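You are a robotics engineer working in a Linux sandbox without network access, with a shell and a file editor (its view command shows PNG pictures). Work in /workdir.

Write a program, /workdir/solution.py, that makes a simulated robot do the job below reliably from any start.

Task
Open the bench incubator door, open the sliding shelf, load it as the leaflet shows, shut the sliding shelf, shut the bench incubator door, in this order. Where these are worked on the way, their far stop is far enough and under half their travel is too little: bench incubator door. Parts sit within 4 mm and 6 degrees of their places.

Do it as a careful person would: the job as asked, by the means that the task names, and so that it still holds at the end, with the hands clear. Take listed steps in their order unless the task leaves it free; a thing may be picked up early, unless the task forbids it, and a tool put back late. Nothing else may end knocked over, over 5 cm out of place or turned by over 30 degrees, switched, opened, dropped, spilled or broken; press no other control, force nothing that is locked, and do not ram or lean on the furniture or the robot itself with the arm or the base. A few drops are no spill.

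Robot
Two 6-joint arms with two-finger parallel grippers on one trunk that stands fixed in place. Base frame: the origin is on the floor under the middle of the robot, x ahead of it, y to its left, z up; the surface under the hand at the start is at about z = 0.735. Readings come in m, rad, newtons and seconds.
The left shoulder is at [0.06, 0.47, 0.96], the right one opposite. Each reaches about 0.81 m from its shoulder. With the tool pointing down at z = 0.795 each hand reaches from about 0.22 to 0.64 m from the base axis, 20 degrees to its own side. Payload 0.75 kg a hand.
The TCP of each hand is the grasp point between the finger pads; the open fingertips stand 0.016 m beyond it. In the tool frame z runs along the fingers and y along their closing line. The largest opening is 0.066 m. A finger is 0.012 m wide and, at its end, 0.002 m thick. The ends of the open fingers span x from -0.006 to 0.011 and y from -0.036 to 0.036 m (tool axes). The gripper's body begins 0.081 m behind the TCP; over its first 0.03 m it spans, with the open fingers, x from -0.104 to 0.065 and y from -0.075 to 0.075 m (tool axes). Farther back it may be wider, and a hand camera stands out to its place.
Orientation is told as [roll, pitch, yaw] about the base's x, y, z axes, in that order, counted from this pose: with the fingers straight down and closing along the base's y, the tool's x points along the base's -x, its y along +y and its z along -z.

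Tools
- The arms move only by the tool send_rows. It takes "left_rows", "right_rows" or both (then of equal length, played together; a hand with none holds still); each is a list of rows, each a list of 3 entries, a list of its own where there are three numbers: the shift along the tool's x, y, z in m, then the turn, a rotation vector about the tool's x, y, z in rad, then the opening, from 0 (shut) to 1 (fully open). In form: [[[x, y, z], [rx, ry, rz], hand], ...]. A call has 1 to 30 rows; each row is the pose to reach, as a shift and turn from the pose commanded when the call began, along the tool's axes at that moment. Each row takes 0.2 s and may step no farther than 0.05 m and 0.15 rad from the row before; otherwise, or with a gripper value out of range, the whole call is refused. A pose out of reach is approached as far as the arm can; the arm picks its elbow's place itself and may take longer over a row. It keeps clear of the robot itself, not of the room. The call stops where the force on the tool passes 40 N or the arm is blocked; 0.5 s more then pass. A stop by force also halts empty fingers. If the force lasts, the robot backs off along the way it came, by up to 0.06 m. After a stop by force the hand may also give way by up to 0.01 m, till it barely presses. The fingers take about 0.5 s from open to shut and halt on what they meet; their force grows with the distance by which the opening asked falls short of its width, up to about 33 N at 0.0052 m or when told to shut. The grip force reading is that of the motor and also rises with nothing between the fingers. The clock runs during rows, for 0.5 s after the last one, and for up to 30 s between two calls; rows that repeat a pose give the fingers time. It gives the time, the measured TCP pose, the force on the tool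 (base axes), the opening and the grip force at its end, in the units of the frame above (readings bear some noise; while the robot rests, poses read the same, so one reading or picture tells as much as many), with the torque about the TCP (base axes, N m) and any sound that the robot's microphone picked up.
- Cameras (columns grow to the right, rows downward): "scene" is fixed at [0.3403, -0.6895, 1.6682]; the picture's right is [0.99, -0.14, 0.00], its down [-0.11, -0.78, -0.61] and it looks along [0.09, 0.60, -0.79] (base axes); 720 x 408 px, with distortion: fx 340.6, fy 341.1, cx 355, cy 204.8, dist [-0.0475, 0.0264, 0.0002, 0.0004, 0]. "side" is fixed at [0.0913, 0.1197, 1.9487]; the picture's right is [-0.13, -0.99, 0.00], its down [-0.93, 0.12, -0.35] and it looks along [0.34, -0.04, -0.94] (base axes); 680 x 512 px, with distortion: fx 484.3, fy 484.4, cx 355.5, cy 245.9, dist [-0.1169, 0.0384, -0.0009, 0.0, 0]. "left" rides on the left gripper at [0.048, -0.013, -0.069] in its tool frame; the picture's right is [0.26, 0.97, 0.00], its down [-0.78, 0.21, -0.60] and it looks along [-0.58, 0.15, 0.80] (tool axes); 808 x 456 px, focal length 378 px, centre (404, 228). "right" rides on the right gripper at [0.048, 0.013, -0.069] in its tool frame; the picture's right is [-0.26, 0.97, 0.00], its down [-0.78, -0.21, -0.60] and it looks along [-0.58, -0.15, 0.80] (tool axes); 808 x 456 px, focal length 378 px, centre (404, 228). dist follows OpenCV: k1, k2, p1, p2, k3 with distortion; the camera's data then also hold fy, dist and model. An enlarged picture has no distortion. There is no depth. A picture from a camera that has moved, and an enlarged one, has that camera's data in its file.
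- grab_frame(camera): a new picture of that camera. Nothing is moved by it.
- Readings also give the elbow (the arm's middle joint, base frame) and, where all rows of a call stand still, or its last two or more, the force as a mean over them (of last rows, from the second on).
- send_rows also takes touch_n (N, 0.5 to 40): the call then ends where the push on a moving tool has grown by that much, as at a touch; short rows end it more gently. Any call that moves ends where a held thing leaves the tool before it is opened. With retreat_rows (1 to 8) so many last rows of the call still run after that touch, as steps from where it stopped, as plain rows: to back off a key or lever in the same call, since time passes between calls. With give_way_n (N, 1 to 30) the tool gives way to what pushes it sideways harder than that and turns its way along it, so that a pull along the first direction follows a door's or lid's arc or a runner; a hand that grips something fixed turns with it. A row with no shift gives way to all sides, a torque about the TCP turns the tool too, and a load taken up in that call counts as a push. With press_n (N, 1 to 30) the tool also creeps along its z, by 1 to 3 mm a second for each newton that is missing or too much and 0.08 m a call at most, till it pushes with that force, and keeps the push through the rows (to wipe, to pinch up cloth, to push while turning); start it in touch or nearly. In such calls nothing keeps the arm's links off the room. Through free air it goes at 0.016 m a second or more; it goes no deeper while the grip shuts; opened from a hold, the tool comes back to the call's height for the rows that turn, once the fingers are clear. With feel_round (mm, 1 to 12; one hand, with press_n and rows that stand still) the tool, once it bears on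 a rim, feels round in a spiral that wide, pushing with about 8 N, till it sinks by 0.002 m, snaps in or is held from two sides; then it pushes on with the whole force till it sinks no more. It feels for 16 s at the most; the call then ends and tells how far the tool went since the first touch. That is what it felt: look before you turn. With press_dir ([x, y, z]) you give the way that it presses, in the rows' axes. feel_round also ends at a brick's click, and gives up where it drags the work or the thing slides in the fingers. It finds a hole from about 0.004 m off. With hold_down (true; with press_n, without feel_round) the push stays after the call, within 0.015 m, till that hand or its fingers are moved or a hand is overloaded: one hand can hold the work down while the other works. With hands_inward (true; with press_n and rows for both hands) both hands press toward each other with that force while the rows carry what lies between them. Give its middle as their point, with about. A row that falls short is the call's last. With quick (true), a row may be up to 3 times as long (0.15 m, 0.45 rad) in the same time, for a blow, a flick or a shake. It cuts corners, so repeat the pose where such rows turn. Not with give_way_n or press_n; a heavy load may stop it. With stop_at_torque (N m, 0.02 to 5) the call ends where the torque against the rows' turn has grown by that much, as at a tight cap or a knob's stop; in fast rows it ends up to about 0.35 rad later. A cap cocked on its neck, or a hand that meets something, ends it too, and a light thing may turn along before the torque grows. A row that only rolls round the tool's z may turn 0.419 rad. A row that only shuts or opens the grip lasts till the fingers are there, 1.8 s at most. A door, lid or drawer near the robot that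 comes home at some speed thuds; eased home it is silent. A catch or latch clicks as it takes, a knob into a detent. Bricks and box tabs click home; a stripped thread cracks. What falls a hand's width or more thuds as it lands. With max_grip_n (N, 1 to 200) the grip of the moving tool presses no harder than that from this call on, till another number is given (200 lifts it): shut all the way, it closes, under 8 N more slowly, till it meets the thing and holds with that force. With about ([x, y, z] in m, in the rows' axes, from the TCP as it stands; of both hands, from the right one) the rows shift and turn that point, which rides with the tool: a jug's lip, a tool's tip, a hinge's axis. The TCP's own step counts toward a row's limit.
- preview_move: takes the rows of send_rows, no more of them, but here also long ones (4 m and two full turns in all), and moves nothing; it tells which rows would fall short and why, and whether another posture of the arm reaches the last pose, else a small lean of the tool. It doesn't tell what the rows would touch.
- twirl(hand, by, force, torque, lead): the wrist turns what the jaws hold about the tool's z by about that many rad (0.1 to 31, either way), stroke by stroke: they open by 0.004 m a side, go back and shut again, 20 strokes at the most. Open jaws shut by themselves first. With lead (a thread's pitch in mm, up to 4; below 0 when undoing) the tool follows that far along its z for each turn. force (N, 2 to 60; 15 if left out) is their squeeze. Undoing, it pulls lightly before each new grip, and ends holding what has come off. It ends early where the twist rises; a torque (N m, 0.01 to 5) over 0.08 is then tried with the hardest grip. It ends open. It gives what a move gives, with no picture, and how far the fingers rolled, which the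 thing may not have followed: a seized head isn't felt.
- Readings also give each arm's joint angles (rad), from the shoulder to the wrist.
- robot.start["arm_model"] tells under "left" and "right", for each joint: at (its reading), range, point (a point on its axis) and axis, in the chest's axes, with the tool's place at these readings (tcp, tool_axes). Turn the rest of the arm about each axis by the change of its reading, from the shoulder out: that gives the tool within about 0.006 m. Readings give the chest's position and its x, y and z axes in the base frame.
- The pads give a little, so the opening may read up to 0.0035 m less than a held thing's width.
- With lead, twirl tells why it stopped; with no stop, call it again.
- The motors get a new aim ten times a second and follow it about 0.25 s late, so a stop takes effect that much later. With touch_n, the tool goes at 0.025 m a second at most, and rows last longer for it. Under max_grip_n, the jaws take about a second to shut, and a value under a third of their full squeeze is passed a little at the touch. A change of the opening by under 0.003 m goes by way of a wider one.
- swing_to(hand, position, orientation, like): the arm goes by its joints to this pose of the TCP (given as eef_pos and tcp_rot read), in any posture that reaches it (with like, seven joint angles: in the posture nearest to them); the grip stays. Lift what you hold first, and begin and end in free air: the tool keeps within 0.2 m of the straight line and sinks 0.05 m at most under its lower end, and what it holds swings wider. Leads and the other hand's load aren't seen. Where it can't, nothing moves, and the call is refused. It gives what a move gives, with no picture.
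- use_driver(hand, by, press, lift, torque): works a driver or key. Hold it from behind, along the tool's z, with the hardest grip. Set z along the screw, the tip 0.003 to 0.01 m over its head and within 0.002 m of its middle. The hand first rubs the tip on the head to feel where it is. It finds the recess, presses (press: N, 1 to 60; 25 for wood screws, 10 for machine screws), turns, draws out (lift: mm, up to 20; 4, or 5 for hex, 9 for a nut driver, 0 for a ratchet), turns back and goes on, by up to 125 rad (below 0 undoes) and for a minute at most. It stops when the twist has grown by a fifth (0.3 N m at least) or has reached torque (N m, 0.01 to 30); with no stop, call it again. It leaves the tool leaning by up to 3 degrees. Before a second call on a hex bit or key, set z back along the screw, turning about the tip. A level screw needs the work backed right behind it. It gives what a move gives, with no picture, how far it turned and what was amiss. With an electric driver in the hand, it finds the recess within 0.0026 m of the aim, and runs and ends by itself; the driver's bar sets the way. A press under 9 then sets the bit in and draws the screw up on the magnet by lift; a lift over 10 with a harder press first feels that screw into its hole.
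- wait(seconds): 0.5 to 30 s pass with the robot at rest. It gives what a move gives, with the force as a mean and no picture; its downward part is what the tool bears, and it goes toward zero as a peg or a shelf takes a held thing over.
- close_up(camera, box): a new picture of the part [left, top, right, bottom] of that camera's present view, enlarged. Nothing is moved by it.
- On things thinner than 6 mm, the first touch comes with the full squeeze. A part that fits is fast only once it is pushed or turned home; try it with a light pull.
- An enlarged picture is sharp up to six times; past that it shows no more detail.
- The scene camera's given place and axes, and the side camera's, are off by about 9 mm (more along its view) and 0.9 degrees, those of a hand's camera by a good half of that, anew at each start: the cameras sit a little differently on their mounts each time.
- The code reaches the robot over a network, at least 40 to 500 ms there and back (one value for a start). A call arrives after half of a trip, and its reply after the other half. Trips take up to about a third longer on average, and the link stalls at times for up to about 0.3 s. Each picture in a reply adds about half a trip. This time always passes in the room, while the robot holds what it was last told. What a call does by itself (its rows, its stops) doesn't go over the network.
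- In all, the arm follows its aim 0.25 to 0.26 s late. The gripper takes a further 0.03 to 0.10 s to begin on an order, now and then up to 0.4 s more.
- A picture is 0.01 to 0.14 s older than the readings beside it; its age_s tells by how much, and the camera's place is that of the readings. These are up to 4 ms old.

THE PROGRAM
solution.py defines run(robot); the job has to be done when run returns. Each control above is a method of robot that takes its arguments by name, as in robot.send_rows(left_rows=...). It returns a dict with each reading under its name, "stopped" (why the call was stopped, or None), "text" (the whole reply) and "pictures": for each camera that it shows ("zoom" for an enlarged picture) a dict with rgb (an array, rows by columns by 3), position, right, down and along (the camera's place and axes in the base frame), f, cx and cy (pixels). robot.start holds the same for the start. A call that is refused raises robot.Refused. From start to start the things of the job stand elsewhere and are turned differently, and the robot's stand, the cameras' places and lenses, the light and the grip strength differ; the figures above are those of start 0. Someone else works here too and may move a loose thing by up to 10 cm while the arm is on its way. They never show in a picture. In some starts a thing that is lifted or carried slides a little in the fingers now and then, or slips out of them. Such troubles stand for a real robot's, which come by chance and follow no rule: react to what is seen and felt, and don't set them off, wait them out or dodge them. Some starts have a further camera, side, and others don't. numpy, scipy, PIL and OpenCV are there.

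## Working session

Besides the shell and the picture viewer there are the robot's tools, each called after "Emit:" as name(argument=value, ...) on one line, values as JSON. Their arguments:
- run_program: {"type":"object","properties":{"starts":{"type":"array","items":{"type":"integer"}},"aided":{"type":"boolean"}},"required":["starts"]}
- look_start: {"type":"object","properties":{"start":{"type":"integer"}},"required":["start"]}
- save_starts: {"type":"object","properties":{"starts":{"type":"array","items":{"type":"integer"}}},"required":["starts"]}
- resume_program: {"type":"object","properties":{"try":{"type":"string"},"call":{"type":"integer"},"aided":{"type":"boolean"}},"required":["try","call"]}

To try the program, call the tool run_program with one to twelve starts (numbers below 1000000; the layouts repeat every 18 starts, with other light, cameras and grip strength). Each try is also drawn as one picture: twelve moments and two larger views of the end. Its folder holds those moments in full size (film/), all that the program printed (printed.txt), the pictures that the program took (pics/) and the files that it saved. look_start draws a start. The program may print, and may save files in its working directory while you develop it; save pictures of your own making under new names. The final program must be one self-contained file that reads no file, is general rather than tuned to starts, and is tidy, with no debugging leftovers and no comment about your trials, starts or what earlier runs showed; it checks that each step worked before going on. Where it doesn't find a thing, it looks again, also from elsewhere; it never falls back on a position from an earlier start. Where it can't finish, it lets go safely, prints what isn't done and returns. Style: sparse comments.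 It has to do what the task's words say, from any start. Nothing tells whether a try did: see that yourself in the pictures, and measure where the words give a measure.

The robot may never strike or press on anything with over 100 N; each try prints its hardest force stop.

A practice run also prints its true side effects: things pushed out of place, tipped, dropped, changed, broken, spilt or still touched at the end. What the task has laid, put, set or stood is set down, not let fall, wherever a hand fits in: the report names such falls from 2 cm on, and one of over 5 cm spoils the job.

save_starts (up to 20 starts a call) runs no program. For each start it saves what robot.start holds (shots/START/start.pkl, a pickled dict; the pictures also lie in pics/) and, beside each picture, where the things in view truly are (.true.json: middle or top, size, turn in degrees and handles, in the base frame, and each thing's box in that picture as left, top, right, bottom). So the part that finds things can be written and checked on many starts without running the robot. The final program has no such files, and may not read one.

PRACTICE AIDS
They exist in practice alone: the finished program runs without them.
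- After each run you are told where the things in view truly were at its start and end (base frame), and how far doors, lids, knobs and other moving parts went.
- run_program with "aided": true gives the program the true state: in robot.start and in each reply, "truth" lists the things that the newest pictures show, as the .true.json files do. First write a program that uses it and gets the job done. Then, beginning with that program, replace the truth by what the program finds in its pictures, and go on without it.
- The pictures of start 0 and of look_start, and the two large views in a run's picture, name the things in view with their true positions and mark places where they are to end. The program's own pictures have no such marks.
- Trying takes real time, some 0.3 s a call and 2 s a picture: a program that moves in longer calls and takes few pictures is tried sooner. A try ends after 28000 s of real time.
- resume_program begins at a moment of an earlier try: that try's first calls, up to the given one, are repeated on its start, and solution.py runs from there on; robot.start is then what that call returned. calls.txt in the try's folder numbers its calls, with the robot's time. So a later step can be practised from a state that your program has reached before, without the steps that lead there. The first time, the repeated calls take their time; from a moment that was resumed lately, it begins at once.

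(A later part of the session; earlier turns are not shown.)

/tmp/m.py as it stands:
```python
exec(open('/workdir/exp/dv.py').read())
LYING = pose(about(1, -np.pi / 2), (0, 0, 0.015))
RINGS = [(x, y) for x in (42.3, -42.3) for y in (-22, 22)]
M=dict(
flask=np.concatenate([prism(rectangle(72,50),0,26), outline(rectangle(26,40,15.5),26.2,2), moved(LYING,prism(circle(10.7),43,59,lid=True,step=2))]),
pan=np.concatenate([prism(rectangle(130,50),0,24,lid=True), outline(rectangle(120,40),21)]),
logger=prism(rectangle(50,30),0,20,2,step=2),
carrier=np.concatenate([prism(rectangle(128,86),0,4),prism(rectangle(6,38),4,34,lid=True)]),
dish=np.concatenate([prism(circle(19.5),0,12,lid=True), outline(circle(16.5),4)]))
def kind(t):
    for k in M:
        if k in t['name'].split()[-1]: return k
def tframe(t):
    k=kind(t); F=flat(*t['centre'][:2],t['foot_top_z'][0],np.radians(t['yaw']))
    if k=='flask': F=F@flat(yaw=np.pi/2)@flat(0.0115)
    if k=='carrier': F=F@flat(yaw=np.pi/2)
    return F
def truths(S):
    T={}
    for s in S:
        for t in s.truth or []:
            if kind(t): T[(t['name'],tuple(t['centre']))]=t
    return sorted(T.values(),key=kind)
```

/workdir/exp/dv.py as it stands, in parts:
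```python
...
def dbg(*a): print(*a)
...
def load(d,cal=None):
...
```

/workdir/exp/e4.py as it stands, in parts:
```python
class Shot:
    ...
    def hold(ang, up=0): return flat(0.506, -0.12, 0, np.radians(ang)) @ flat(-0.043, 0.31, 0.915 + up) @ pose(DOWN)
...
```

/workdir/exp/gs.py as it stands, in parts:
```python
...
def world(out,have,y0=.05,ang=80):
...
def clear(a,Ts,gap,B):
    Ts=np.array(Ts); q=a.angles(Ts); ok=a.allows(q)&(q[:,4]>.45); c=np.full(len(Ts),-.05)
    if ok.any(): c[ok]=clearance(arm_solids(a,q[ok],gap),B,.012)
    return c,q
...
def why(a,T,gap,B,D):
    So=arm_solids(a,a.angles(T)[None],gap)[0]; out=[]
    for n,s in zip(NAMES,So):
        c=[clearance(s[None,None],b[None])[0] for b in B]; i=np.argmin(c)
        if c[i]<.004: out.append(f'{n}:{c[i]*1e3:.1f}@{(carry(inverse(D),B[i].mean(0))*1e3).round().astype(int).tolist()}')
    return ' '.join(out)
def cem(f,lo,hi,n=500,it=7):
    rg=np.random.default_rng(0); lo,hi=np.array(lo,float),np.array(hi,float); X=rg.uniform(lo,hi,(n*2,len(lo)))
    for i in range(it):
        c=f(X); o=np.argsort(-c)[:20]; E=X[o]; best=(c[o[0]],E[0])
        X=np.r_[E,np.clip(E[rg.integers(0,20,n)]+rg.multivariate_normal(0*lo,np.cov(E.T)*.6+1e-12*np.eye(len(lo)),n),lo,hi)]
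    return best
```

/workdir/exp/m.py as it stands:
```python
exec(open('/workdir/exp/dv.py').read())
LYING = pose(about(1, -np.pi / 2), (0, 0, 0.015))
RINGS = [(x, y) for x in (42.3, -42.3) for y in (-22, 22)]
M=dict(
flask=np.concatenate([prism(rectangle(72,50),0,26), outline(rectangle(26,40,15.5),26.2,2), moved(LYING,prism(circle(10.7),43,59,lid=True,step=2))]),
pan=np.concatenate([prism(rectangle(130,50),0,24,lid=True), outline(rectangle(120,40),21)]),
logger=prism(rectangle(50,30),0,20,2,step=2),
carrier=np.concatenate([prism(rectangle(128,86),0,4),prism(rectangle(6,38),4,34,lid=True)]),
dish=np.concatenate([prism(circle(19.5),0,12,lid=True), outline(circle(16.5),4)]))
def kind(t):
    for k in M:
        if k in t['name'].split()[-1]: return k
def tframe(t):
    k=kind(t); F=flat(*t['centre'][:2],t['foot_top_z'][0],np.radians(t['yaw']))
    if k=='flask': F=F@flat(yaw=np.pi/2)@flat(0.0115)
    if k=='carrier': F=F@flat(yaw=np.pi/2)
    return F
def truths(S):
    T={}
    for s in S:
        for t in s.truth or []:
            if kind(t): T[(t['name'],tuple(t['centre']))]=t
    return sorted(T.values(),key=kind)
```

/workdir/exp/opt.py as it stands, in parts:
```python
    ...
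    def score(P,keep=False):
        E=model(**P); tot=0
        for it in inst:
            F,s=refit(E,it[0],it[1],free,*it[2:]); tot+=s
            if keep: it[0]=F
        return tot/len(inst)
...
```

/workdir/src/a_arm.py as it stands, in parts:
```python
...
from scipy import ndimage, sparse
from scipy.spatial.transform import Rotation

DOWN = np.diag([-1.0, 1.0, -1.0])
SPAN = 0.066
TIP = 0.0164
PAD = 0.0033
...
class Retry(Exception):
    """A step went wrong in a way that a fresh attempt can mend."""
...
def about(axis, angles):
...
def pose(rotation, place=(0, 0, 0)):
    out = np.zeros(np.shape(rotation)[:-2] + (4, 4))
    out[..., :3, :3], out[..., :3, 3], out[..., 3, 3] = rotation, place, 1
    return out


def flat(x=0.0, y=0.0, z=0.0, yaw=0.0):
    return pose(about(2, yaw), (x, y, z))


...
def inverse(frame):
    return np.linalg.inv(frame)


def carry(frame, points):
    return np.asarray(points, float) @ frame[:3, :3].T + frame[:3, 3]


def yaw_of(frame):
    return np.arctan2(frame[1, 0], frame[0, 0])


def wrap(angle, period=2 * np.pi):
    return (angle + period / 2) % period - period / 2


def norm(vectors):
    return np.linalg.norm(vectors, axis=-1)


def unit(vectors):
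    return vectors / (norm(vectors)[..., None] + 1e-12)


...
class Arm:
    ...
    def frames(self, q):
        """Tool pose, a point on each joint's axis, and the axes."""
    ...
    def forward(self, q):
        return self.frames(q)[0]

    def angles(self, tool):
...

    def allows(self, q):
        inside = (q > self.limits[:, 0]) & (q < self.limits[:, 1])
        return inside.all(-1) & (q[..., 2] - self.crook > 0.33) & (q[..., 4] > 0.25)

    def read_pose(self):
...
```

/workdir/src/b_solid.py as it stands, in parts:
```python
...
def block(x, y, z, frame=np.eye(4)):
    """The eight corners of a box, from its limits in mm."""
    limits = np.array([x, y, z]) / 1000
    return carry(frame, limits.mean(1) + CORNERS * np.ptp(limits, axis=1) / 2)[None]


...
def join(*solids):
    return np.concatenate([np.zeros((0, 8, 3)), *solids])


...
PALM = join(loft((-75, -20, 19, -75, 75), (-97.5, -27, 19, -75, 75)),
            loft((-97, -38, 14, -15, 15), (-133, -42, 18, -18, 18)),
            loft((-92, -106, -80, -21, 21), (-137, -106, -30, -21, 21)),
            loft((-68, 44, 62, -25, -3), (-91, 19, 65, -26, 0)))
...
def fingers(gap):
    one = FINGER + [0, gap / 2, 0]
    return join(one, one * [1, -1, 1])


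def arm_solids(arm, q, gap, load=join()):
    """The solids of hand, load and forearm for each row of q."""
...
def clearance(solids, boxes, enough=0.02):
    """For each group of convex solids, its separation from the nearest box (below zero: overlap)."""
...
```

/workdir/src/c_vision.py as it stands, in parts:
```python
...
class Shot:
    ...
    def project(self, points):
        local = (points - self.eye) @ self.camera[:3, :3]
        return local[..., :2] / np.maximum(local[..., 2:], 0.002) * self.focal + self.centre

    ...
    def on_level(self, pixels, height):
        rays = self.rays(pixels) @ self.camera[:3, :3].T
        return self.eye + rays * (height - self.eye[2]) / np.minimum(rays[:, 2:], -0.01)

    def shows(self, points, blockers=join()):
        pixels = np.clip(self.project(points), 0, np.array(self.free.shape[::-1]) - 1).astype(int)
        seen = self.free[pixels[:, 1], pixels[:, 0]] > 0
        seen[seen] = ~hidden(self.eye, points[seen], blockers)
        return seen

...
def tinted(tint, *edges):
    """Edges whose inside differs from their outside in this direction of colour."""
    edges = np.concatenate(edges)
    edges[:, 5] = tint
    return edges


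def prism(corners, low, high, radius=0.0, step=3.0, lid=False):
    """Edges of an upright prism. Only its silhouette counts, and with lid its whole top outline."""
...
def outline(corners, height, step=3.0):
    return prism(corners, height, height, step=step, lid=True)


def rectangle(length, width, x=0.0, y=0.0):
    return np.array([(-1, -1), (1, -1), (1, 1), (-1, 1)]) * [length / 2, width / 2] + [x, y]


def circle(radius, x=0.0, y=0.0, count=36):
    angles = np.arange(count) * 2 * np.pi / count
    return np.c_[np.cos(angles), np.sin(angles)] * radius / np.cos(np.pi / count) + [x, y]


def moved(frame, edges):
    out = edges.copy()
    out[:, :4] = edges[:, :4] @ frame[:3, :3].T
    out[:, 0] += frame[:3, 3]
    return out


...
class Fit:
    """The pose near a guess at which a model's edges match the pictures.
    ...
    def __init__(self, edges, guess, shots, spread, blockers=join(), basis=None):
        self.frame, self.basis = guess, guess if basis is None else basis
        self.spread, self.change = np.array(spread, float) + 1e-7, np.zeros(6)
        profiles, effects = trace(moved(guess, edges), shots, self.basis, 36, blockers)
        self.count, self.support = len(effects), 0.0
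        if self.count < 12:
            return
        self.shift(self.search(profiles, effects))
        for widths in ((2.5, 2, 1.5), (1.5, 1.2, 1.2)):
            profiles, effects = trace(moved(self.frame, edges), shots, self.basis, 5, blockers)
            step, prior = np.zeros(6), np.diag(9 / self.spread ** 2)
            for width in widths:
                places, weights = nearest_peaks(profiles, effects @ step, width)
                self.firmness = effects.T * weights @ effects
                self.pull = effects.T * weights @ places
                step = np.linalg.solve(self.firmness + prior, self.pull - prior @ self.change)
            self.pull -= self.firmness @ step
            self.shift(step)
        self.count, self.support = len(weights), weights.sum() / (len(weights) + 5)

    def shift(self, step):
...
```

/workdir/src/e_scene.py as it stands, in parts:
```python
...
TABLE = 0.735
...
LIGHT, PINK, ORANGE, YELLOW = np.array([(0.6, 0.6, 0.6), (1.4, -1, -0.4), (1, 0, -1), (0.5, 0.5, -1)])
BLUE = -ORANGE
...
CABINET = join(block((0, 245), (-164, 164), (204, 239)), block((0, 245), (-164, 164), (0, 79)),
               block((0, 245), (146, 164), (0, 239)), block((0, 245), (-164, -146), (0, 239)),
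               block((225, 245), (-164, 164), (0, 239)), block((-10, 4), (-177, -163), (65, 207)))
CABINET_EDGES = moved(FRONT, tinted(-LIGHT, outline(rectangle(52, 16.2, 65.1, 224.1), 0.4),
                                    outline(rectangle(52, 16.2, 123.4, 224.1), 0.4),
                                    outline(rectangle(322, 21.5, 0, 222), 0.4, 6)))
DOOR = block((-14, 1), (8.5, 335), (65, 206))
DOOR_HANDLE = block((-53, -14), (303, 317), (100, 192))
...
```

View /workdir/v/a.png

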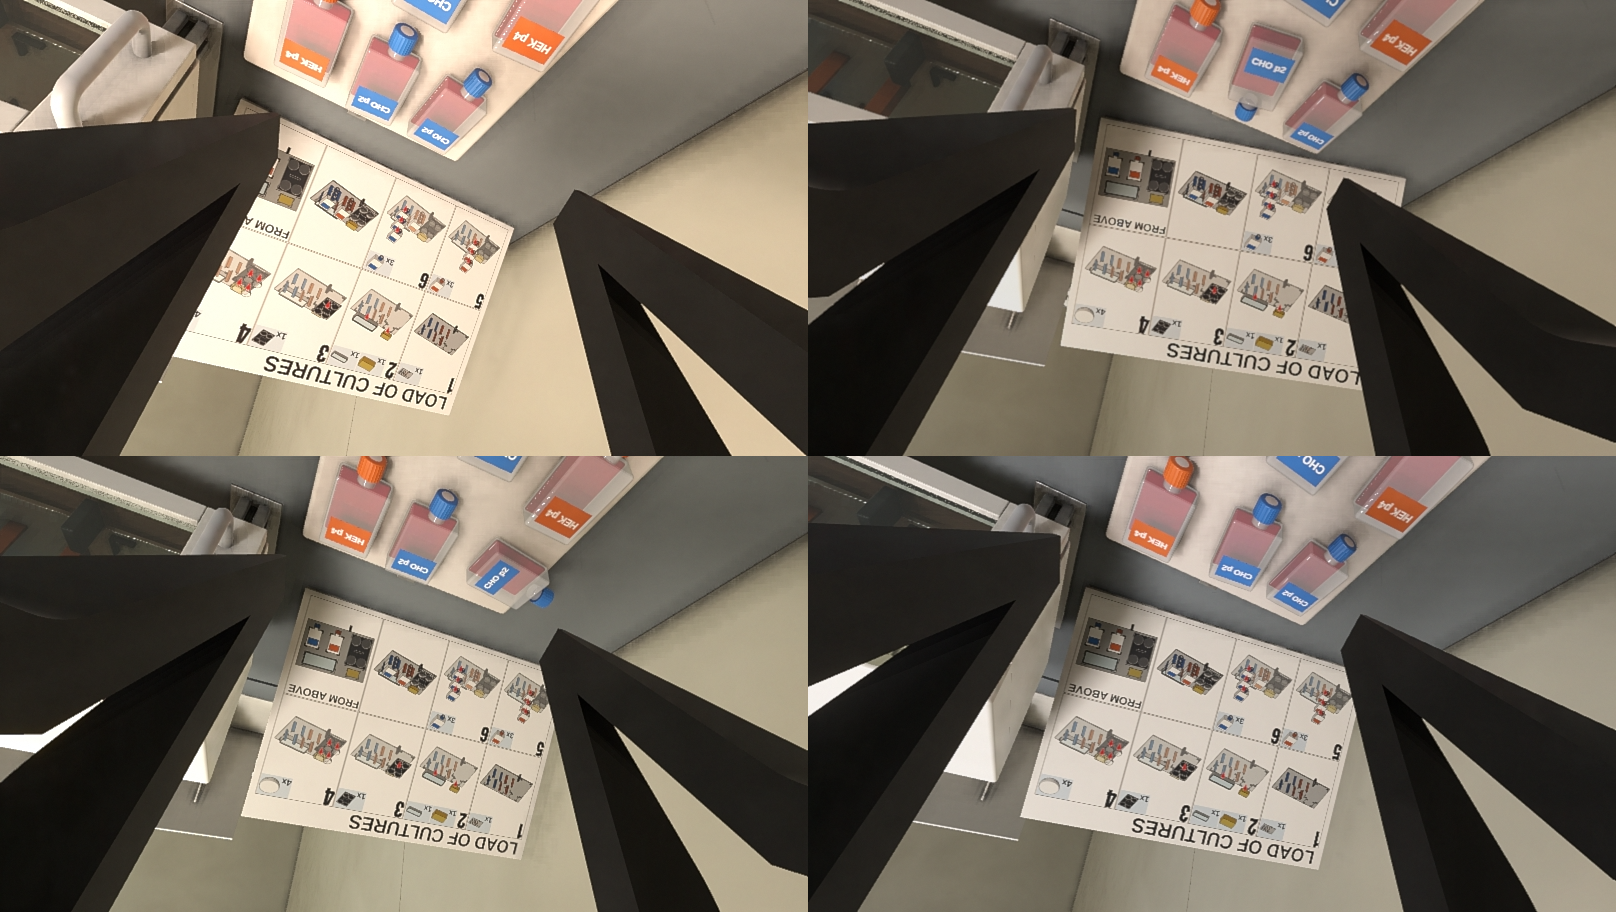

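```bash
cd /workdir && cat >> src/e_scene.py <<'E'
PLATFORM = block((-200, 182), (-900, 900), (0, 838))
ROOM = join(block((-310, 500), (-900, 900), (-50, 0)), block((-600, 500), (640, 900), (0, 900)),
            block((10, 300), (195, 640), (0, 85)), block((70, 300), (195, 640), (0, 285)))


class Grasp:
    """A hold with the pads, 5 mm above their tips, at (x, 0, z) of a thing (mm)."""

    def __init__(self, width, x, z, pitch, flip=0, yaw=0.0, roll=0.0, cost=0.0):
        rotation = about(2, yaw) @ about(0, roll) @ about(1, pitch) @ about(2, flip * np.pi) @ DOWN
        self.tool = pose(rotation, (x / 1000, 0, z / 1000)) @ flat(-PAD, 0, 0.005 - TIP)
        self.width, self.cost = width / 1000, cost + 2 * pitch ** 2 + 2 * roll ** 2 + abs(x) / 20


class Kind:
    """A sort of thing. Its mark is the patch by which it is spotted: colour, outline and place (mm)."""

    def __init__(self, name, colour, mark, mark_at, edges, solid, turns, grasps, sink=0.0):
        self.name, self.colour, self.mark, self.mark_at = name, colour, mark, np.array(mark_at) / 1000
        self.edges, self.solid, self.grasps, self.sink = np.concatenate(edges), join(*solid), grasps, sink
        self.turns = flat(yaw=np.arange(turns) * 2 * np.pi / turns)
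        self.round = turns > 2


def flask(name, hue, tint):
    cap = moved(pose(about(1, -np.pi / 2), (0, 0, 0.0147)), prism(circle(10.4, count=24), 43, 58.5, step=1.5))
    liquid = prism(rectangle(67.3, 44.1), 1.6, 6.4)
    grasps = [Grasp(50, x, z, pitch, flip, cost=z / 6 - 2)
              for x in (-10, 0, 8) for z in (14, 20) for pitch in LEANS for flip in (0, 1)]
    grasps += [Grasp(21, -51, 14.2, pitch, flip, roll=roll) for pitch in (0, -0.2, -0.35, -0.45, -0.55, -0.7, -0.9)
               for roll in (0.3, 0, -0.3, -0.45, -0.55, -0.65, -0.85) for flip in (0, 1)]
    return Kind(name + " flask", (hue, 0.6), rectangle(25.9, 39.8), (15, 0, 26.3),
                [tinted(tint, outline(rectangle(25.9, 39.8, 15), 26.3, 1.5), cap),
                 tinted(PINK, liquid[liquid[:, 0, 0] < -0.01])],
                [block((-36, 36), (-25, 25), (0, 26)), block((-59, -36), (-10.5, 10.5), (4, 25.5))], 1, grasps)


LEANS = (-0.75, -0.5, -0.25, 0, 0.25, 0.5, 0.75)
FLASKS = {"orange": flask("orange", 20, ORANGE), "blue": flask("blue", 216, BLUE)}
LOGGER = Kind("logger", (50, 0.5), rectangle(49, 29), (0, 0, 17),
              [tinted(YELLOW, prism(rectangle(50, 30), 0, 20, 3.5, 1.5)),
               tinted(-YELLOW, outline(rectangle(38.2, 16.3, 0, 4.5), 20, 1.5))],
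              [block((-25, 25), (-15, 15), (0, 20))], 2,
              [Grasp(width, 0, z, pitch, yaw=yaw, cost=z / 6 - 2) for width, yaw in ((30, 0), (50, np.pi / 2))
               for z in (12, 15) for pitch in LEANS + (-0.62, 0.62)])
PAN = Kind("pan", (None, 0.5), rectangle(123, 43), (0, 0, 21),
           [tinted(LIGHT, outline(rectangle(120.5, 41), 20.5))], [block((-65, 65), (-25, 25), (0, 24))], 2,
           [Grasp(50, 55, 12, 1.0, 1)] + [Grasp(50, x, 12, pitch) for x in (-30, 0, 30) for pitch in LEANS])
CARRIER = Kind("carrier", (None, -0.7), rectangle(128, 86), (0, 0, 4),
               [tinted(-LIGHT, outline(rectangle(128, 86), 4))],
               [block((-64, 64), (-43, 43), (0, 4)), block((-3, 3), (-19, 19), (0, 34))], 2,
               [Grasp(6, 0, 20, pitch, yaw=np.pi / 2) for pitch in LEANS])
DISH = Kind("dish", (351, 0.22), circle(16.9), (0, 0, 4.5),
            [tinted(PINK, outline(circle(16.9, count=60), 4.5)), tinted(LIGHT, prism(circle(19.25), 4.5, 12))],
            [block((-19.3, 19.3), (-8, 8), (0, 12), flat(yaw=k * np.pi / 4)) for k in range(4)], 24,
            [Grasp(38.5, 0, 10 + 3 * abs(pitch), pitch) for pitch in (-0.45, -0.3, -0.15, 0, 0.15, 0.3, 0.45)], 0.005)
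STOCK = {LOGGER: 1, PAN: 1, CARRIER: 1, DISH: 4, FLASKS["orange"]: 3, FLASKS["blue"]: 3}
E
cat > src/f_find.py <<'E'


# ---------------------------------------------------------------- finding things

CELL = 0.002
AREA = np.array([(0.18, -0.7), (0.76, 0.72)])


def likeness(shot, colour):
    """How much of a hue each pixel has, or without a hue how light it is; 1 is the expected contrast."""
    wanted, strength = colour
    rgb = cv2.blur(shot.rgb, (3, 3)).astype(np.float32) + 8
    some = rgb[::8, ::8][shot.free[::8, ::8] > 0]
    white = np.median(some / some.mean(1, keepdims=True), 0)
    hue, saturation, value = cv2.split(cv2.cvtColor(rgb / white, cv2.COLOR_RGB2HSV))
    if wanted is None:
        return np.log(value) / strength
    return np.exp(-(wrap(hue - wanted, 360) / 15) ** 2) * np.minimum(saturation / strength, 1) ** 2


def slopes(shots, colour, low, size, height, blockers):
    """A map, at one height, of how the likeness to a colour changes, averaged over the pictures."""
    total, views = np.zeros((2, *size), np.float32), np.full(size, 0.15, np.float32)
    for shot in shots:
        first, last = (np.clip((shot.eye[:2] + reach - low) / CELL, 0, size).astype(int) for reach in (-0.3, 0.3))
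        if min(last - first) < 8:
            continue
        window = np.s_[first[0]:last[0], first[1]:last[1]]
        points = np.dstack([*(np.mgrid[window] * CELL + low[:, None, None]), np.full(last - first, height)])
        coarse = points[2::4, 2::4]
        seen = shot.shows(coarse.reshape(-1, 3), blockers).reshape(coarse.shape[:2]).astype(np.float32)
        seen = cv2.resize(seen, points.shape[1::-1]) > 0.99
        weight = seen * unit(shot.eye - points)[..., 2] ** 2
        pixels = shot.project(points).astype(np.float32)
        level = cv2.remap(likeness(shot, colour), pixels[..., 0], pixels[..., 1], cv2.INTER_LINEAR)
        slope = np.array(np.gradient(cv2.GaussianBlur(level, (0, 0), 0.8)))
        total[(..., *window)] += weight * slope / (np.hypot(*slope) + 0.15)
        views[window] += weight
    return total / views


def spot(kind, shots, floor, blockers, area=AREA, most=3):
    """Fits of the likeliest things of a kind that stand at the height of floor."""
    size = ((area[1] - area[0]) / CELL).astype(int)
    field = slopes(shots, kind.colour, area[0], size, floor + kind.mark_at[2], blockers)
    yaws, scores = np.arange(1 if kind.round else 30) * np.pi / 30, []
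    for yaw in yaws:
        shape = np.zeros((91, 91), np.uint8)
        corners = kind.mark @ about(2, yaw)[:2, :2].T / (1000 * CELL) + 45
        cv2.fillPoly(shape, [np.round(corners[:, ::-1] * 16).astype(np.int32)], 255, cv2.LINE_AA, 4)
        pattern = np.array(np.gradient(shape.astype(np.float32)))
        pattern /= np.hypot(*pattern).sum()
        scores.append(sum(cv2.filter2D(field[k], -1, pattern[k], borderType=cv2.BORDER_CONSTANT) for k in (0, 1)))
    best, fits = np.max(scores, 0), []
    for _ in range(most):
        i, j = np.unravel_index(best.argmax(), size)
        if best[i, j] < 0.12:
            break
        place = flat(*(area[0] + CELL * np.array([i, j])), floor, yaws[np.argmax([score[i, j] for score in scores])])
        spread = [0.004, 0.004, 0.003, 0, 0, 0 if kind.round else 0.12]
        fit = max((Fit(kind.edges, place @ flat(yaw=yaw) @ flat(-kind.mark_at[0]), shots, spread, blockers)
                   for yaw in (0, np.pi)), key=lambda fit: fit.support)
        fit.score = best[i, j]
        fits.append(fit)
        cv2.circle(best, (int(j), int(i)), 15, 0, -1)
    return fits


def find_cabinet(shots):
    """The incubator's frame, by way of its two red displays."""
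    digits = [np.zeros((0, 3))]
    for shot in shots:
        red, green, blue = cv2.split(shot.rgb.astype(np.float32))
        lit = (red > 90) & (red > 2.5 * np.maximum(green, blue)) & (cv2.blur(green, (9, 9)) < 60)
        digits.append(shot.on_level(np.argwhere(lit)[:, ::-1], TABLE + 0.224))
    digits = np.concatenate(digits)[:, :2]
    digits = digits[((digits > AREA[0]) & (digits < AREA[1])).all(1)]
    if len(digits) < 30:
        return None
    some = digits[::1 + len(digits) // 500]
    crowd = (np.abs(some[:, None] - some) < [0.02, 0.065]).all(2)
    x, y = np.percentile(some[crowd[crowd.sum(1).argmax()]], [10, 90], axis=0).mean(0)
    fit = max((Fit(CABINET_EDGES, flat(x, y + 0.094 + shift, TABLE), shots, [0.015, 0.015, 0.003, 0, 0, 0.06])
               for shift in (-0.02, 0, 0.02)), key=lambda fit: fit.support)
    dbg('cabinet', len(digits), x, y + 0.094, fit.support, fit.count, fit.frame[:3, 3] * 1e3, np.degrees(yaw_of(fit.frame)))  # DEV
    return fit.frame if fit.support > 0.3 else None
E
cat > /tmp/det.py <<'E'
exec(open('/workdir/exp/m.py').read())
for n in map(int,sys.argv[1:]):
    A,S=load(f'015_start{n}'); t=time.time(); C=find_cabinet(S); T=truths(S)
    B=join(carry(C,CABINET),carry(C@flat(-.0038,-.17),join(DOOR,DOOR_HANDLE)),PLATFORM)
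    for k,c in STOCK.items():
        for fl in (0,.024):
          for f in spot(k,S,C[2,3]+fl,B,most=c+2):
            tt=min(T,key=lambda t:norm((tframe(t)-f.frame)[:2,3])); d=(f.frame-tframe(tt))[:3,3]*1e3
            print(n,k.name,fl,'score %.2f sup %.2f n %d'%(f.score,f.support,f.count),*((tt['name'][:8],d.round(1),round(np.degrees(wrap(yaw_of(f.frame)-yaw_of(tframe(tt)))),1)) if norm(d)<30 else (f.frame[:3,3],)))
    print(time.time()-t)
E
OMP_NUM_THREADS=1 python3 /tmp/det.py 4 13
```

```text
cabinet 1120 0.5150806960366152 0.0473711140731385 0.6684089013696679 1780 [513.41  49.64 736.01] -0.2028087369108256
4 logger 0 score 0.42 sup 0.62 n 2085 temperat [1.8 0.2 2.4] 0.2
4 logger 0 score 0.13 sup 0.21 n 1979 temperat [-8.  23.9  2.3] 0.8
4 logger 0.024 score 0.14 sup 0.10 n 178 [0.2  0.45 0.76]
4 pan 0 score 0.52 sup 0.78 n 1317 wick pan [4.3 0.1 0.5] 179.8
4 pan 0 score 0.37 sup 0.41 n 704 [0.28 0.3  0.74]
4 pan 0 score 0.36 sup 0.39 n 1496 [0.47 0.26 0.74]
4 pan 0.024 score 0.30 sup 0.16 n 741 [ 0.28 -0.55  0.76]
4 pan 0.024 score 0.29 sup 0.10 n 706 [ 0.33 -0.6   0.76]
4 pan 0.024 score 0.27 sup 0.10 n 719 [ 0.36 -0.6   0.76]
4 carrier 0 score 0.64 sup 0.62 n 2184 dish car [ 2.7 -0.5  1.9] -0.3
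4 carrier 0 score 0.31 sup 0.37 n 2296 [ 0.49 -0.2   0.74]
4 carrier 0 score 0.31 sup 0.36 n 2186 [ 0.53 -0.25  0.74]
4 carrier 0.024 score 0.27 sup 0.30 n 1365 [0.57 0.29 0.76]
4 carrier 0.024 score 0.25 sup 0.12 n 2144 dish car [-0.5 -8.6 19.6] -0.6
4 carrier 0.024 score 0.22 sup 0.26 n 1197 [0.59 0.26 0.76]
4 dish 0 score 0.51 sup 0.70 n 1296 small cu [2.3 0.4 1.3] 27.0
4 dish 0 score 0.46 sup 0.76 n 1394 small cu [ 4.1 -0.1  1.2] 68.0
4 dish 0 score 0.46 sup 0.74 n 974 small cu [2.4 0.7 0.9] 40.0
4 dish 0 score 0.39 sup 0.61 n 1526 small cu [ 1.8 -0.1  2. ] -15.0
4 dish 0 score 0.19 sup 0.09 n 1205 blue-cap [ -5.5  -9.1 -23.2] -178.0
4 dish 0 score 0.18 sup 0.07 n 861 [0.31 0.38 0.74]
4 dish 0.024 score 0.29 sup 0.13 n 838 orange-c [-11.5  -6.    0.6] 180.0
4 dish 0.024 score 0.27 sup 0.12 n 1445 orange-c [-12.5  -6.    0.3] -177.0
4 dish 0.024 score 0.27 sup 0.15 n 858 blue-cap [-11.6   7.2   2. ] -176.0
4 dish 0.024 score 0.26 sup 0.13 n 985 orange-c [-13.3   5.4   1.5] -2.0
4 dish 0.024 score 0.25 sup 0.13 n 1152 blue-cap [-12.6  -5.9   2.2] 2.0
4 dish 0.024 score 0.19 sup 0.13 n 1230 blue-cap [23.1 -4.3  2.4] -9.0
4 orange flask 0 score 0.19 sup 0.10 n 1520 orange-c [  1.6   2.6 -18.3] -1.1
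4 orange flask 0 score 0.16 sup 0.12 n 1718 orange-c [ -0.4   0.3 -17. ] -0.7
4 orange flask 0 score 0.15 sup 0.10 n 1531 [0.31 0.46 0.74]
4 orange flask 0 score 0.15 sup 0.07 n 2118 [0.4  0.3  0.74]
4 orange flask 0 score 0.14 sup 0.10 n 1675 [0.3  0.28 0.74]
4 orange flask 0.024 score 0.53 sup 0.72 n 1560 orange-c [5.4 0.5 1.1] 0.3
4 orange flask 0.024 score 0.53 sup 0.69 n 2480 orange-c [ 4.3 -0.1  1.7] -0.5
4 orange flask 0.024 score 0.52 sup 0.70 n 1802 orange-c [ 4.3 -0.3  1.2] -0.1
4 orange flask 0.024 score 0.17 sup 0.11 n 2356 [0.4  0.31 0.76]
4 orange flask 0.024 score 0.17 sup 0.12 n 1276 [0.28 0.46 0.76]
4 blue flask 0 score 0.22 sup 0.13 n 1952 blue-cap [ 15.4  12.9 -18.8] -1.3
4 blue flask 0 score 0.16 sup 0.12 n 1602 blue-cap [ -0.8  -6.  -18.2] -1.9
4 blue flask 0 score 0.13 sup 0.09 n 1990 [0.44 0.47 0.74]
4 blue flask 0 score 0.13 sup 0.08 n 2376 blue-cap [ 10.4  -5.7 -20.1] 0.2
4 blue flask 0.024 score 0.52 sup 0.63 n 2347 blue-cap [5.2 0.  1.6] -0.2
4 blue flask 0.024 score 0.50 sup 0.72 n 1667 blue-cap [ 4.6 -0.1  1.1] -0.1
4 blue flask 0.024 score 0.50 sup 0.68 n 1921 blue-cap [4.8 0.  1.8] -0.2
4 blue flask 0.024 score 0.17 sup 0.11 n 2052 [0.4  0.44 0.76]
4 blue flask 0.024 score 0.15 sup 0.11 n 2428 [0.48 0.36 0.76]
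29.065846920013428
cabinet 891 0.5131335082784237 0.04931555662627541 0.6156930961902304 1822 [514.79  51.71 734.01] 0.08859264574699849
13 logger 0 score 0.41 sup 0.58 n 2796 temperat [4.6 1.5 1. ] 0.1
13 logger 0 score 0.15 sup 0.16 n 2857 temperat [-19.4 -10.9   1.3] -3.4
13 logger 0 score 0.13 sup 0.08 n 3075 [ 0.51 -0.12  0.73]
13 logger 0.024 score 0.17 sup 0.16 n 2733 temperat [-5.5 -5.  15.9] 1.7
13 logger 0.024 score 0.13 sup 0.07 n 356 [ 0.2  -0.42  0.76]
13 logger 0.024 score 0.12 sup 0.08 n 450 [ 0.2  -0.39  0.76]
13 pan 0 score 0.48 sup 0.65 n 1123 wick pan [ 3.7  2.2 -0.8] 180.0
13 pan 0 score 0.35 sup 0.43 n 1202 [0.51 0.44 0.74]
13 pan 0 score 0.35 sup 0.36 n 1546 [0.47 0.26 0.74]
13 pan 0.024 score 0.29 sup 0.13 n 717 [ 0.29 -0.55  0.76]
13 pan 0.024 score 0.29 sup 0.09 n 703 [ 0.34 -0.6   0.76]
13 pan 0.024 score 0.28 sup 0.08 n 699 [ 0.37 -0.6   0.76]
13 carrier 0 score 0.62 sup 0.71 n 1765 dish car [4.2 0.1 0.8] -179.6
13 carrier 0 score 0.34 sup 0.45 n 1667 [0.35 0.18 0.74]
13 carrier 0 score 0.30 sup 0.38 n 1882 [0.36 0.11 0.74]
13 carrier 0.024 score 0.29 sup 0.38 n 1266 [0.57 0.3  0.75]
13 carrier 0.024 score 0.23 sup 0.13 n 858 [ 0.28 -0.55  0.76]
13 carrier 0.024 score 0.22 sup 0.14 n 918 [ 0.34 -0.63  0.76]
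13 dish 0 score 0.53 sup 0.69 n 1567 small cu [5.3 2.2 0.2] -31.0
13 dish 0 score 0.52 sup 0.72 n 1540 small cu [5.1 1.9 0.6] -11.0
13 dish 0 score 0.52 sup 0.74 n 1687 small cu [4.7 1.2 0.7] -8.0
13 dish 0 score 0.50 sup 0.68 n 982 small cu [5.6 2.2 0.5] -136.0
13 dish 0 score 0.19 sup 0.11 n 946 [0.32 0.46 0.73]
13 dish 0 score 0.19 sup 0.08 n 1018 [0.32 0.38 0.73]
13 dish 0.024 score 0.29 sup 0.14 n 1006 orange-c [-13.   -7.6   0.9] 176.0
13 dish 0.024 score 0.27 sup 0.14 n 1062 orange-c [16.  13.1  1. ] 154.0
13 dish 0.024 score 0.27 sup 0.14 n 1564 orange-c [-12.4  -6.   -0.1] 0.0
13 dish 0.024 score 0.26 sup 0.15 n 1020 blue-cap [-13.1   7.8   0.9] 5.0
13 dish 0.024 score 0.24 sup 0.14 n 1124 blue-cap [-13.6  -4.9   0.7] -176.0
13 dish 0.024 score 0.23 sup 0.13 n 1403 blue-cap [-12.4  -8.1   0.9] -6.0
13 orange flask 0 score 0.19 sup 0.07 n 1730 orange-c [  4.1  -0.1 -24.2] -4.8
13 orange flask 0 score 0.16 sup 0.09 n 1279 [0.28 0.26 0.74]
13 orange flask 0 score 0.15 sup 0.09 n 1652 [0.3  0.47 0.74]
13 orange flask 0 score 0.13 sup 0.08 n 2306 [0.41 0.29 0.74]
13 orange flask 0 score 0.12 sup 0.08 n 2734 orange-c [ 16.2   5.8 -19.8] -12.3
13 orange flask 0.024 score 0.54 sup 0.69 n 1639 orange-c [3.5 0.1 1.2] -0.2
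13 orange flask 0.024 score 0.53 sup 0.65 n 1994 orange-c [ 3.6 -0.1  0.7] 0.1
13 orange flask 0.024 score 0.51 sup 0.65 n 2615 orange-c [4.3 0.5 1. ] 0.3
13 orange flask 0.024 score 0.18 sup 0.13 n 1657 [0.3  0.43 0.76]
13 orange flask 0.024 score 0.17 sup 0.11 n 2509 [0.4  0.3  0.76]
13 blue flask 0 score 0.20 sup 0.12 n 2096 blue-cap [ 15.8   6.  -22.1] -8.8
13 blue flask 0 score 0.17 sup 0.08 n 2572 blue-cap [ 13.8  -3.1 -20.8] 4.6
13 blue flask 0 score 0.16 sup 0.12 n 1748 blue-cap [ -2.1  -5.2 -19.4] -0.1
13 blue flask 0 score 0.14 sup 0.13 n 2029 [0.43 0.46 0.74]
13 blue flask 0 score 0.13 sup 0.12 n 2196 [0.4  0.37 0.74]
13 blue flask 0.024 score 0.52 sup 0.66 n 2034 blue-cap [3.6 0.4 1.2] -0.1
13 blue flask 0.024 score 0.52 sup 0.68 n 1783 blue-cap [3.6 0.1 0.8] 0.5
13 blue flask 0.024 score 0.51 sup 0.64 n 2506 blue-cap [3.5 0.4 1.1] 0.6
13 blue flask 0.024 score 0.18 sup 0.12 n 1776 [0.4  0.46 0.76]
13 blue flask 0.024 score 0.16 sup 0.11 n 2153 [0.4  0.38 0.76]
28.393054485321045
```

```bash
cd /workdir && python3 - <<'E'
import re
p='src/c_vision.py'; s=open(p).read()
s=s.replace("""        self.count, self.support = len(weights), weights.sum() / (len(weights) + 5)
""","""        self.count, mean = len(weights), weights.sum() / (len(weights) + 5)
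        sides = np.c_[effects[:, :2], -effects[:, :2]].argmax(1)
        by_side = (np.bincount(sides, weights, 4) + 5 * mean) / (np.bincount(sides, minlength=4) + 5)
        self.support = np.sqrt(mean * min(mean, 2 * by_side.min()))
""")
open(p,'w').write(s)
p='src/a_arm.py'; s=open(p).read()
s=s.replace("from scipy.spatial","from scipy.sparse.csgraph import dijkstra\nfrom scipy.spatial")
open(p,'w').write(s)
E
cat > src/g_plan.py <<'E'


# ---------------------------------------------------------------- planning

ROOMY = 0.012
TOUCHING = 500
PICK_SLACK, DROP_SLACK = 0.014, 0.004
DOOR_OPEN, SHELF_OUT = np.radians(80), 0.201
LEVERS = np.array([0.55, 0.5, 0.4, 0.22, 0.22, 0.11])
UP = np.array([0, 0, 1.0])


class Thing:
    def __init__(self, kind, frame):
        self.kind, self.frame, self.loaded = kind, frame, False

    @property
    def solid(self):
        return carry(self.frame, self.kind.solid)


class Bench:
    """Where everything is believed to be."""

    def __init__(self, cabinet):
        self.cabinet, self.floor = cabinet, cabinet[2, 3]
        self.angle, self.deck = 0.0, self.deck_at(0)
        self.things, self.tray = [], join()

    def door_at(self, angle):
        return self.cabinet @ flat(-0.0038, -0.17, 0, angle)

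    def deck_at(self, out):
        return self.cabinet @ flat(0.1187 - out, 0, 0.088)

    @property
    def out(self):
        return -(inverse(self.deck_at(0)) @ self.deck)[0, 3]

    def opened(self):
        later = copy.copy(self)
        later.angle, later.deck = DOOR_OPEN, self.deck_at(SHELF_OUT)
        return later

    def solids(self, without=None):
        return join(PLATFORM, self.tray, carry(self.cabinet, join(ROOM, CABINET)),
                    carry(self.door_at(self.angle), join(DOOR, DOOR_HANDLE)),
                    carry(self.deck, join(SHELF, SHELF_HANDLE)),
                    *[thing.solid for thing in self.things if thing is not without])


def shifted(frames, shifts):
    return frames + pose(np.zeros(np.shape(shifts) + (3,)), shifts) * [[1], [1], [1], [0]]


def hazard(arm, tools, gap, world, load=join()):
    """How risky each pose of the hand is; over TOUCHING where it is out of reach or touches something."""
    q = arm.angles(tools)
    allowed = arm.allows(q)
    result, q = np.full(allowed.shape, 10.0 * TOUCHING), q[allowed]
    costs = 60 * (0.55 - q[:, 4]).clip(0) + 20 * (0.5 - q[:, 2] + arm.crook).clip(0)
    costs += 40 * (0.15 - np.minimum(q - arm.limits[:, 0], arm.limits[:, 1] - q)).clip(0).sum(1)
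    for first in range(0, len(q), 1000):
        solids = arm_solids(arm, q[first:first + 1000], min(gap, SPAN), load)
        room = clearance(solids.reshape(-1, 1, 8, 3), world, ROOMY).reshape(solids.shape[:2])
        costs[first:first + 1000] += (17 * (1 - room / ROOMY) ** 3 + TOUCHING * (room < 0.0005)).sum(1)
    result[allowed] = costs
    return result


def way_out(arm, tool, gap, world, length, load=join()):
    """The pose that the roomiest straight move of this length, more or less upward, leads to."""
    ways = unit(np.vstack([UP, -tool[:3, 2], *[np.c_[circle(lean, count=12), np.ones(12)] for lean in (0.3, 0.8, 2)]]))
    tools = shifted(tool, ways[:, None] * np.linspace(0, length, int(length / 0.005))[1:, None])
    return tools[np.argmin(hazard(arm, tools, gap, world, load).mean(1) + 0.7 * (np.arange(len(ways)) > 1)), -1]


def depth_of(kind, frame, world):
    """How far a thing has to rise to be above whatever hems it in."""
    lifts = np.arange(0.004, 0.075, 0.001)
    free = clearance(carry(frame, kind.solid) + lifts[:, None, None, None] * UP, world) > 0.0035
    return lifts[free.argmax()] + kind.sink


def levelled(arm, q, up, wanted):
    """Joint angles with the hand tipped about the wrist, so that its direction up points as wanted."""
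    tool, points, _ = arm.frames(q)
    now = tool[:, :3, :3] @ up
    axis = np.cross(now, wanted)
    spin = unit(axis) * np.arctan2(norm(axis), (now * wanted).sum(1))[:, None]
    rotation = Rotation.from_rotvec(spin).as_matrix() @ tool[:, :3, :3]
    return arm.angles(pose(rotation, points[:, 5] + arm.hand * rotation[..., 2]))


class Roadmap:
    """Legs through free air between two sets of joint angles. A load, whose upward axis is up, stays level."""

    def __init__(self, arm, ends, gap, world, load=join(), up=None):
        self.arm, self.ends, self.gap, self.world, self.load, self.up = arm, np.array(ends), gap, world, load, up
        self.at_ends = self.room(self.ends)
        self.random = np.random.default_rng(0)

    def room(self, q):
        return clearance(arm_solids(self.arm, q, self.gap, self.load), self.world, 0.03)

    def free(self, q, margin):
        near_ends = (self.at_ends - 0.001 + 0.07 * norm((q[:, None] - self.ends) * LEVERS)).min(1)
        return self.arm.allows(q, 0.06) & (self.room(q) > np.minimum(margin, near_ends))

    def leg(self, first, last):
        share = np.linspace(0, 1, 3 + int(norm((last - first) * LEVERS) / 0.008))[:, None]
        q = first + share * (last - first)
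        if self.up is None:
            return q
        ups = self.arm.forward([first, last])[:, :3, :3] @ self.up
        return levelled(self.arm, q, self.up, unit(ups[0] + share * (ups[1] - ups[0])))

    def stops(self, count, daring):
        share = self.random.uniform(-1.5, 2.5, (count, 1)).clip(0, 1)
        noise = self.random.normal(size=(count, 6)) / LEVERS * self.random.choice([0, 0.2, 1], (count, 1)) * daring
        tools = self.arm.forward(self.ends[0] + share * (self.ends[1] - self.ends[0]) + noise)
        q = self.arm.angles(shifted(tools, self.random.uniform(0, (1.06 - tools[:, 2, 3:]).clip(0.03)) * UP))
        return q if self.up is None else levelled(self.arm, q, self.up, UP)

    def search(self, nodes, margin):
        costs = norm((nodes[:, None] - nodes) * LEVERS) + 0.1
        legs = {}
        for _ in range(700):
            before, chain = dijkstra(costs, indices=1, return_predecessors=True)[1], [0]
            while before[chain[-1]] >= 0:
                chain.append(before[chain[-1]])
            for a, b in itertools.pairwise(chain):
                if (a, b) not in legs:
                    q = self.leg(nodes[a], nodes[b])
                    if (np.abs(np.diff(q, axis=0)).max() > 0.25 or not self.free(q[::6], margin).all()
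                            or not self.free(q, margin).all()):
                        costs[a, b] = costs[b, a] = 0
                        break
                    legs[a, b] = q
            else:
                return [legs[pair] for pair in itertools.pairwise(chain)]
        return []

    def legs(self):
        for margin, daring in ((0.02, 0.04), (0.015, 0.1), (0.012, 0.04), (0.008, 0.15), (0.005, 0.06)):
            stops = self.stops(300, daring)
            legs = self.search(np.vstack([self.ends, stops[self.free(stops, margin)][:50]]), margin)
            if legs:
                return legs
        raise Retry(f"no free way for the {self.arm.name} arm")


def hold_costs(kind, holds, frames, slack, world):
    """The hazard of each hold (arm, grasp) at each frame, for each of the thing's equal turns."""
    return np.array([hazard(arm, frames[..., None, :, :] @ kind.turns @ grasp.tool, grasp.width + slack, world)
                     for arm, grasp in holds])


def free_spots(kind, floor, world):
    yaws = np.arange(0, 2 * np.pi / len(kind.turns) - 0.01, np.pi / 8)
    spots = np.array([flat(x, y, floor, yaw) for x in np.arange(0.235, 0.56, 0.02)
                      for y in np.arange(-0.5, 0.66, 0.025) for yaw in yaws])
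    solids = kind.solid @ np.swapaxes(spots[:, None, :3, :3], 2, 3) + spots[:, None, None, :3, 3]
    return spots[(clearance(solids + 0.016 * UP, world) > 0.013) & (solids[..., 0].min((1, 2)) > 0.21)]


class Move:
    """One carry: which arm takes the thing, how, and to which spot on the table (None: to its goal)."""

    def __init__(self, cost, thing, hold, spot=None):
        self.cost, self.thing, (self.arm, self.grasp), self.spot = cost, thing, hold, spot


class Router:
    """Ways to bring a thing to a goal, directly or by setting it down for another hold."""

    def __init__(self, arms, thing, goal, now, later, keep_clear=join()):
        self.thing, self.floor, self.goal, self.keep_clear = thing, now.floor, goal, keep_clear
        self.now, self.later = now.solids(thing), later.solids(thing)
        self.holds = list(itertools.product(arms, thing.kind.grasps))
        self.own = np.array([grasp.cost for _, grasp in self.holds])
        self.here = hold_costs(thing.kind, self.holds, thing.frame, PICK_SLACK, self.now).min(1)
        self.there = 2 * hold_costs(thing.kind, self.holds, goal, DROP_SLACK, self.later).min(1)

    def direct(self):
        costs = self.here + self.own + self.there
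        return Move(costs.min(), self.thing, self.holds[costs.argmin()])

    def best_at(self, spots, costs, world):
        order = np.argsort(costs.reshape(2, -1))[:, :5] + [[0], [len(costs) // 2]]
        order = order[costs[order] <= max(TOUCHING, costs.min())]
        totals = hold_costs(self.thing.kind, [self.holds[k] for k in order], spots, PICK_SLACK, world).min(2)
        totals += costs[order, None]
        return totals.min(0), order[totals.argmin(0)]

    def relay(self):
        spots = free_spots(self.thing.kind, self.floor, join(self.now, self.thing.solid, self.keep_clear))
        first, choice = self.best_at(spots, self.here + self.own, self.now)
        first += 15 + 10 * (norm((spots - self.thing.frame)[:, :2, 3]) + norm((spots - self.goal)[:, :2, 3]))
        usable = first <= max(TOUCHING, first.min())
        spots, first, choice = spots[usable], first[usable], choice[usable]
        placer = self.holds[self.there.argmin()][0]
        for onward in (self.there, np.array([60 if arm is placer else 120 for arm, _ in self.holds])):
            costs = first + self.best_at(spots, onward + self.own, self.later)[0]
            if costs.min() < TOUCHING:
                break
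        return Move(costs.min(), self.thing, self.holds[choice[costs.argmin()]], spots[costs.argmin()])
E
python3 - <<'E'
p='/workdir/src/a_arm.py'; s=open(p).read()
s=s.replace("""    def allows(self, q):
        inside = (q > self.limits[:, 0]) & (q < self.limits[:, 1])
        return inside.all(-1) & (q[..., 2] - self.crook > 0.33) & (q[..., 4] > 0.25)
""","""    def allows(self, q, slack=0.0):
        inside = (q > self.limits[:, 0] - slack) & (q < self.limits[:, 1] + slack)
        return inside.all(-1) & (q[..., 2] - self.crook > 0.36 - slack) & (q[..., 4] > 0.3 - slack)
""")
open(p,'w').write(s)
E
cat > /tmp/pan.py <<'E'
exec(open('/workdir/exp/gs.py').read())
HAND=join(fingers(.06),PALM).reshape(-1,3)
W=[world(.2,['logger'][:k],y0) for y0,k in ((.05,0),(0,0))]
for dy in (22,25,28,32):
      def P(p,D):
        x,z,pitch,roll,yaw,nod=p
        return D@NESTS['pan'].frame@flat(yaw=np.pi/2)@flat(dy/1e3-.065,.025,0,yaw)@pose(about(1,-nod)@about(0,-roll))@flat(.065,-.025)
      T=lambda p,D:P(p,D)@grasp(p[0],0,p[1],0,p[2],1)
      low=lambda p:carry(grasp(p[0],0,p[1],0,p[2],1),HAND)[:,2].min()
      nod=7.5/(115.5-dy)
      c,p=cem(lambda X:np.min([clear(A[0],[flat(z=h)@T(p,D) for p in X],.054,B)[0] for D,B in W for h in (0,.004)],0)+3*np.minimum(0,np.array([low(p) for p in X])-.006),[35,10,.4,0,-.012,nod],[55,16,1.15,1e-4,.15,nod+1e-4],300,7)
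      D,B=W[0]
      print(dy,round(c*1e3,1),p*[1,1,1,57.3,57.3,57.3],why(A[0],T(p,D),.054,B,D),'| with logger',why(A[0],T(p,D),.054,world(.2,['logger'])[1],D))
E
OMP_NUM_THREADS=1 python3 /tmp/pan.py
```

```text
22 0.0 [49.81 13.16  1.01  0.    5.75  4.6 ] f-:0.2@[19, 10, 30] wmot:0.4@[204, 0, 134] | with logger f-:0.2@[19, 10, 30] wmot:0.4@[204, 0, 134]
25 -0.1 [45.77 13.22  1.01  0.    5.73  4.75] f-:-0.1@[14, 15, 30] rail:3.9@[204, 0, 134] wmot:-0.1@[204, 0, 134] | with logger f-:-0.1@[14, 15, 30] rail:3.9@[204, 0, 134] wmot:-0.1@[204, 0, 134]
28 -0.4 [42.34 13.26  1.01  0.    5.8   4.92] f-:-0.2@[14, 15, 30] rail:3.6@[204, 0, 134] wmot:-0.3@[204, 0, 134] | with logger f-:-0.2@[14, 15, 30] rail:3.6@[204, 0, 134] wmot:-0.3@[204, 0, 134]
32 -0.7 [38.18 13.18  1.01  0.    6.1   5.15] f-:-0.5@[14, 15, 30] rail:3.3@[204, 0, 134] wmot:0.4@[204, 0, 134] | with logger f-:-0.5@[14, 15, 30] rail:3.3@[204, 0, 134] wmot:0.4@[204, 0, 134]
```

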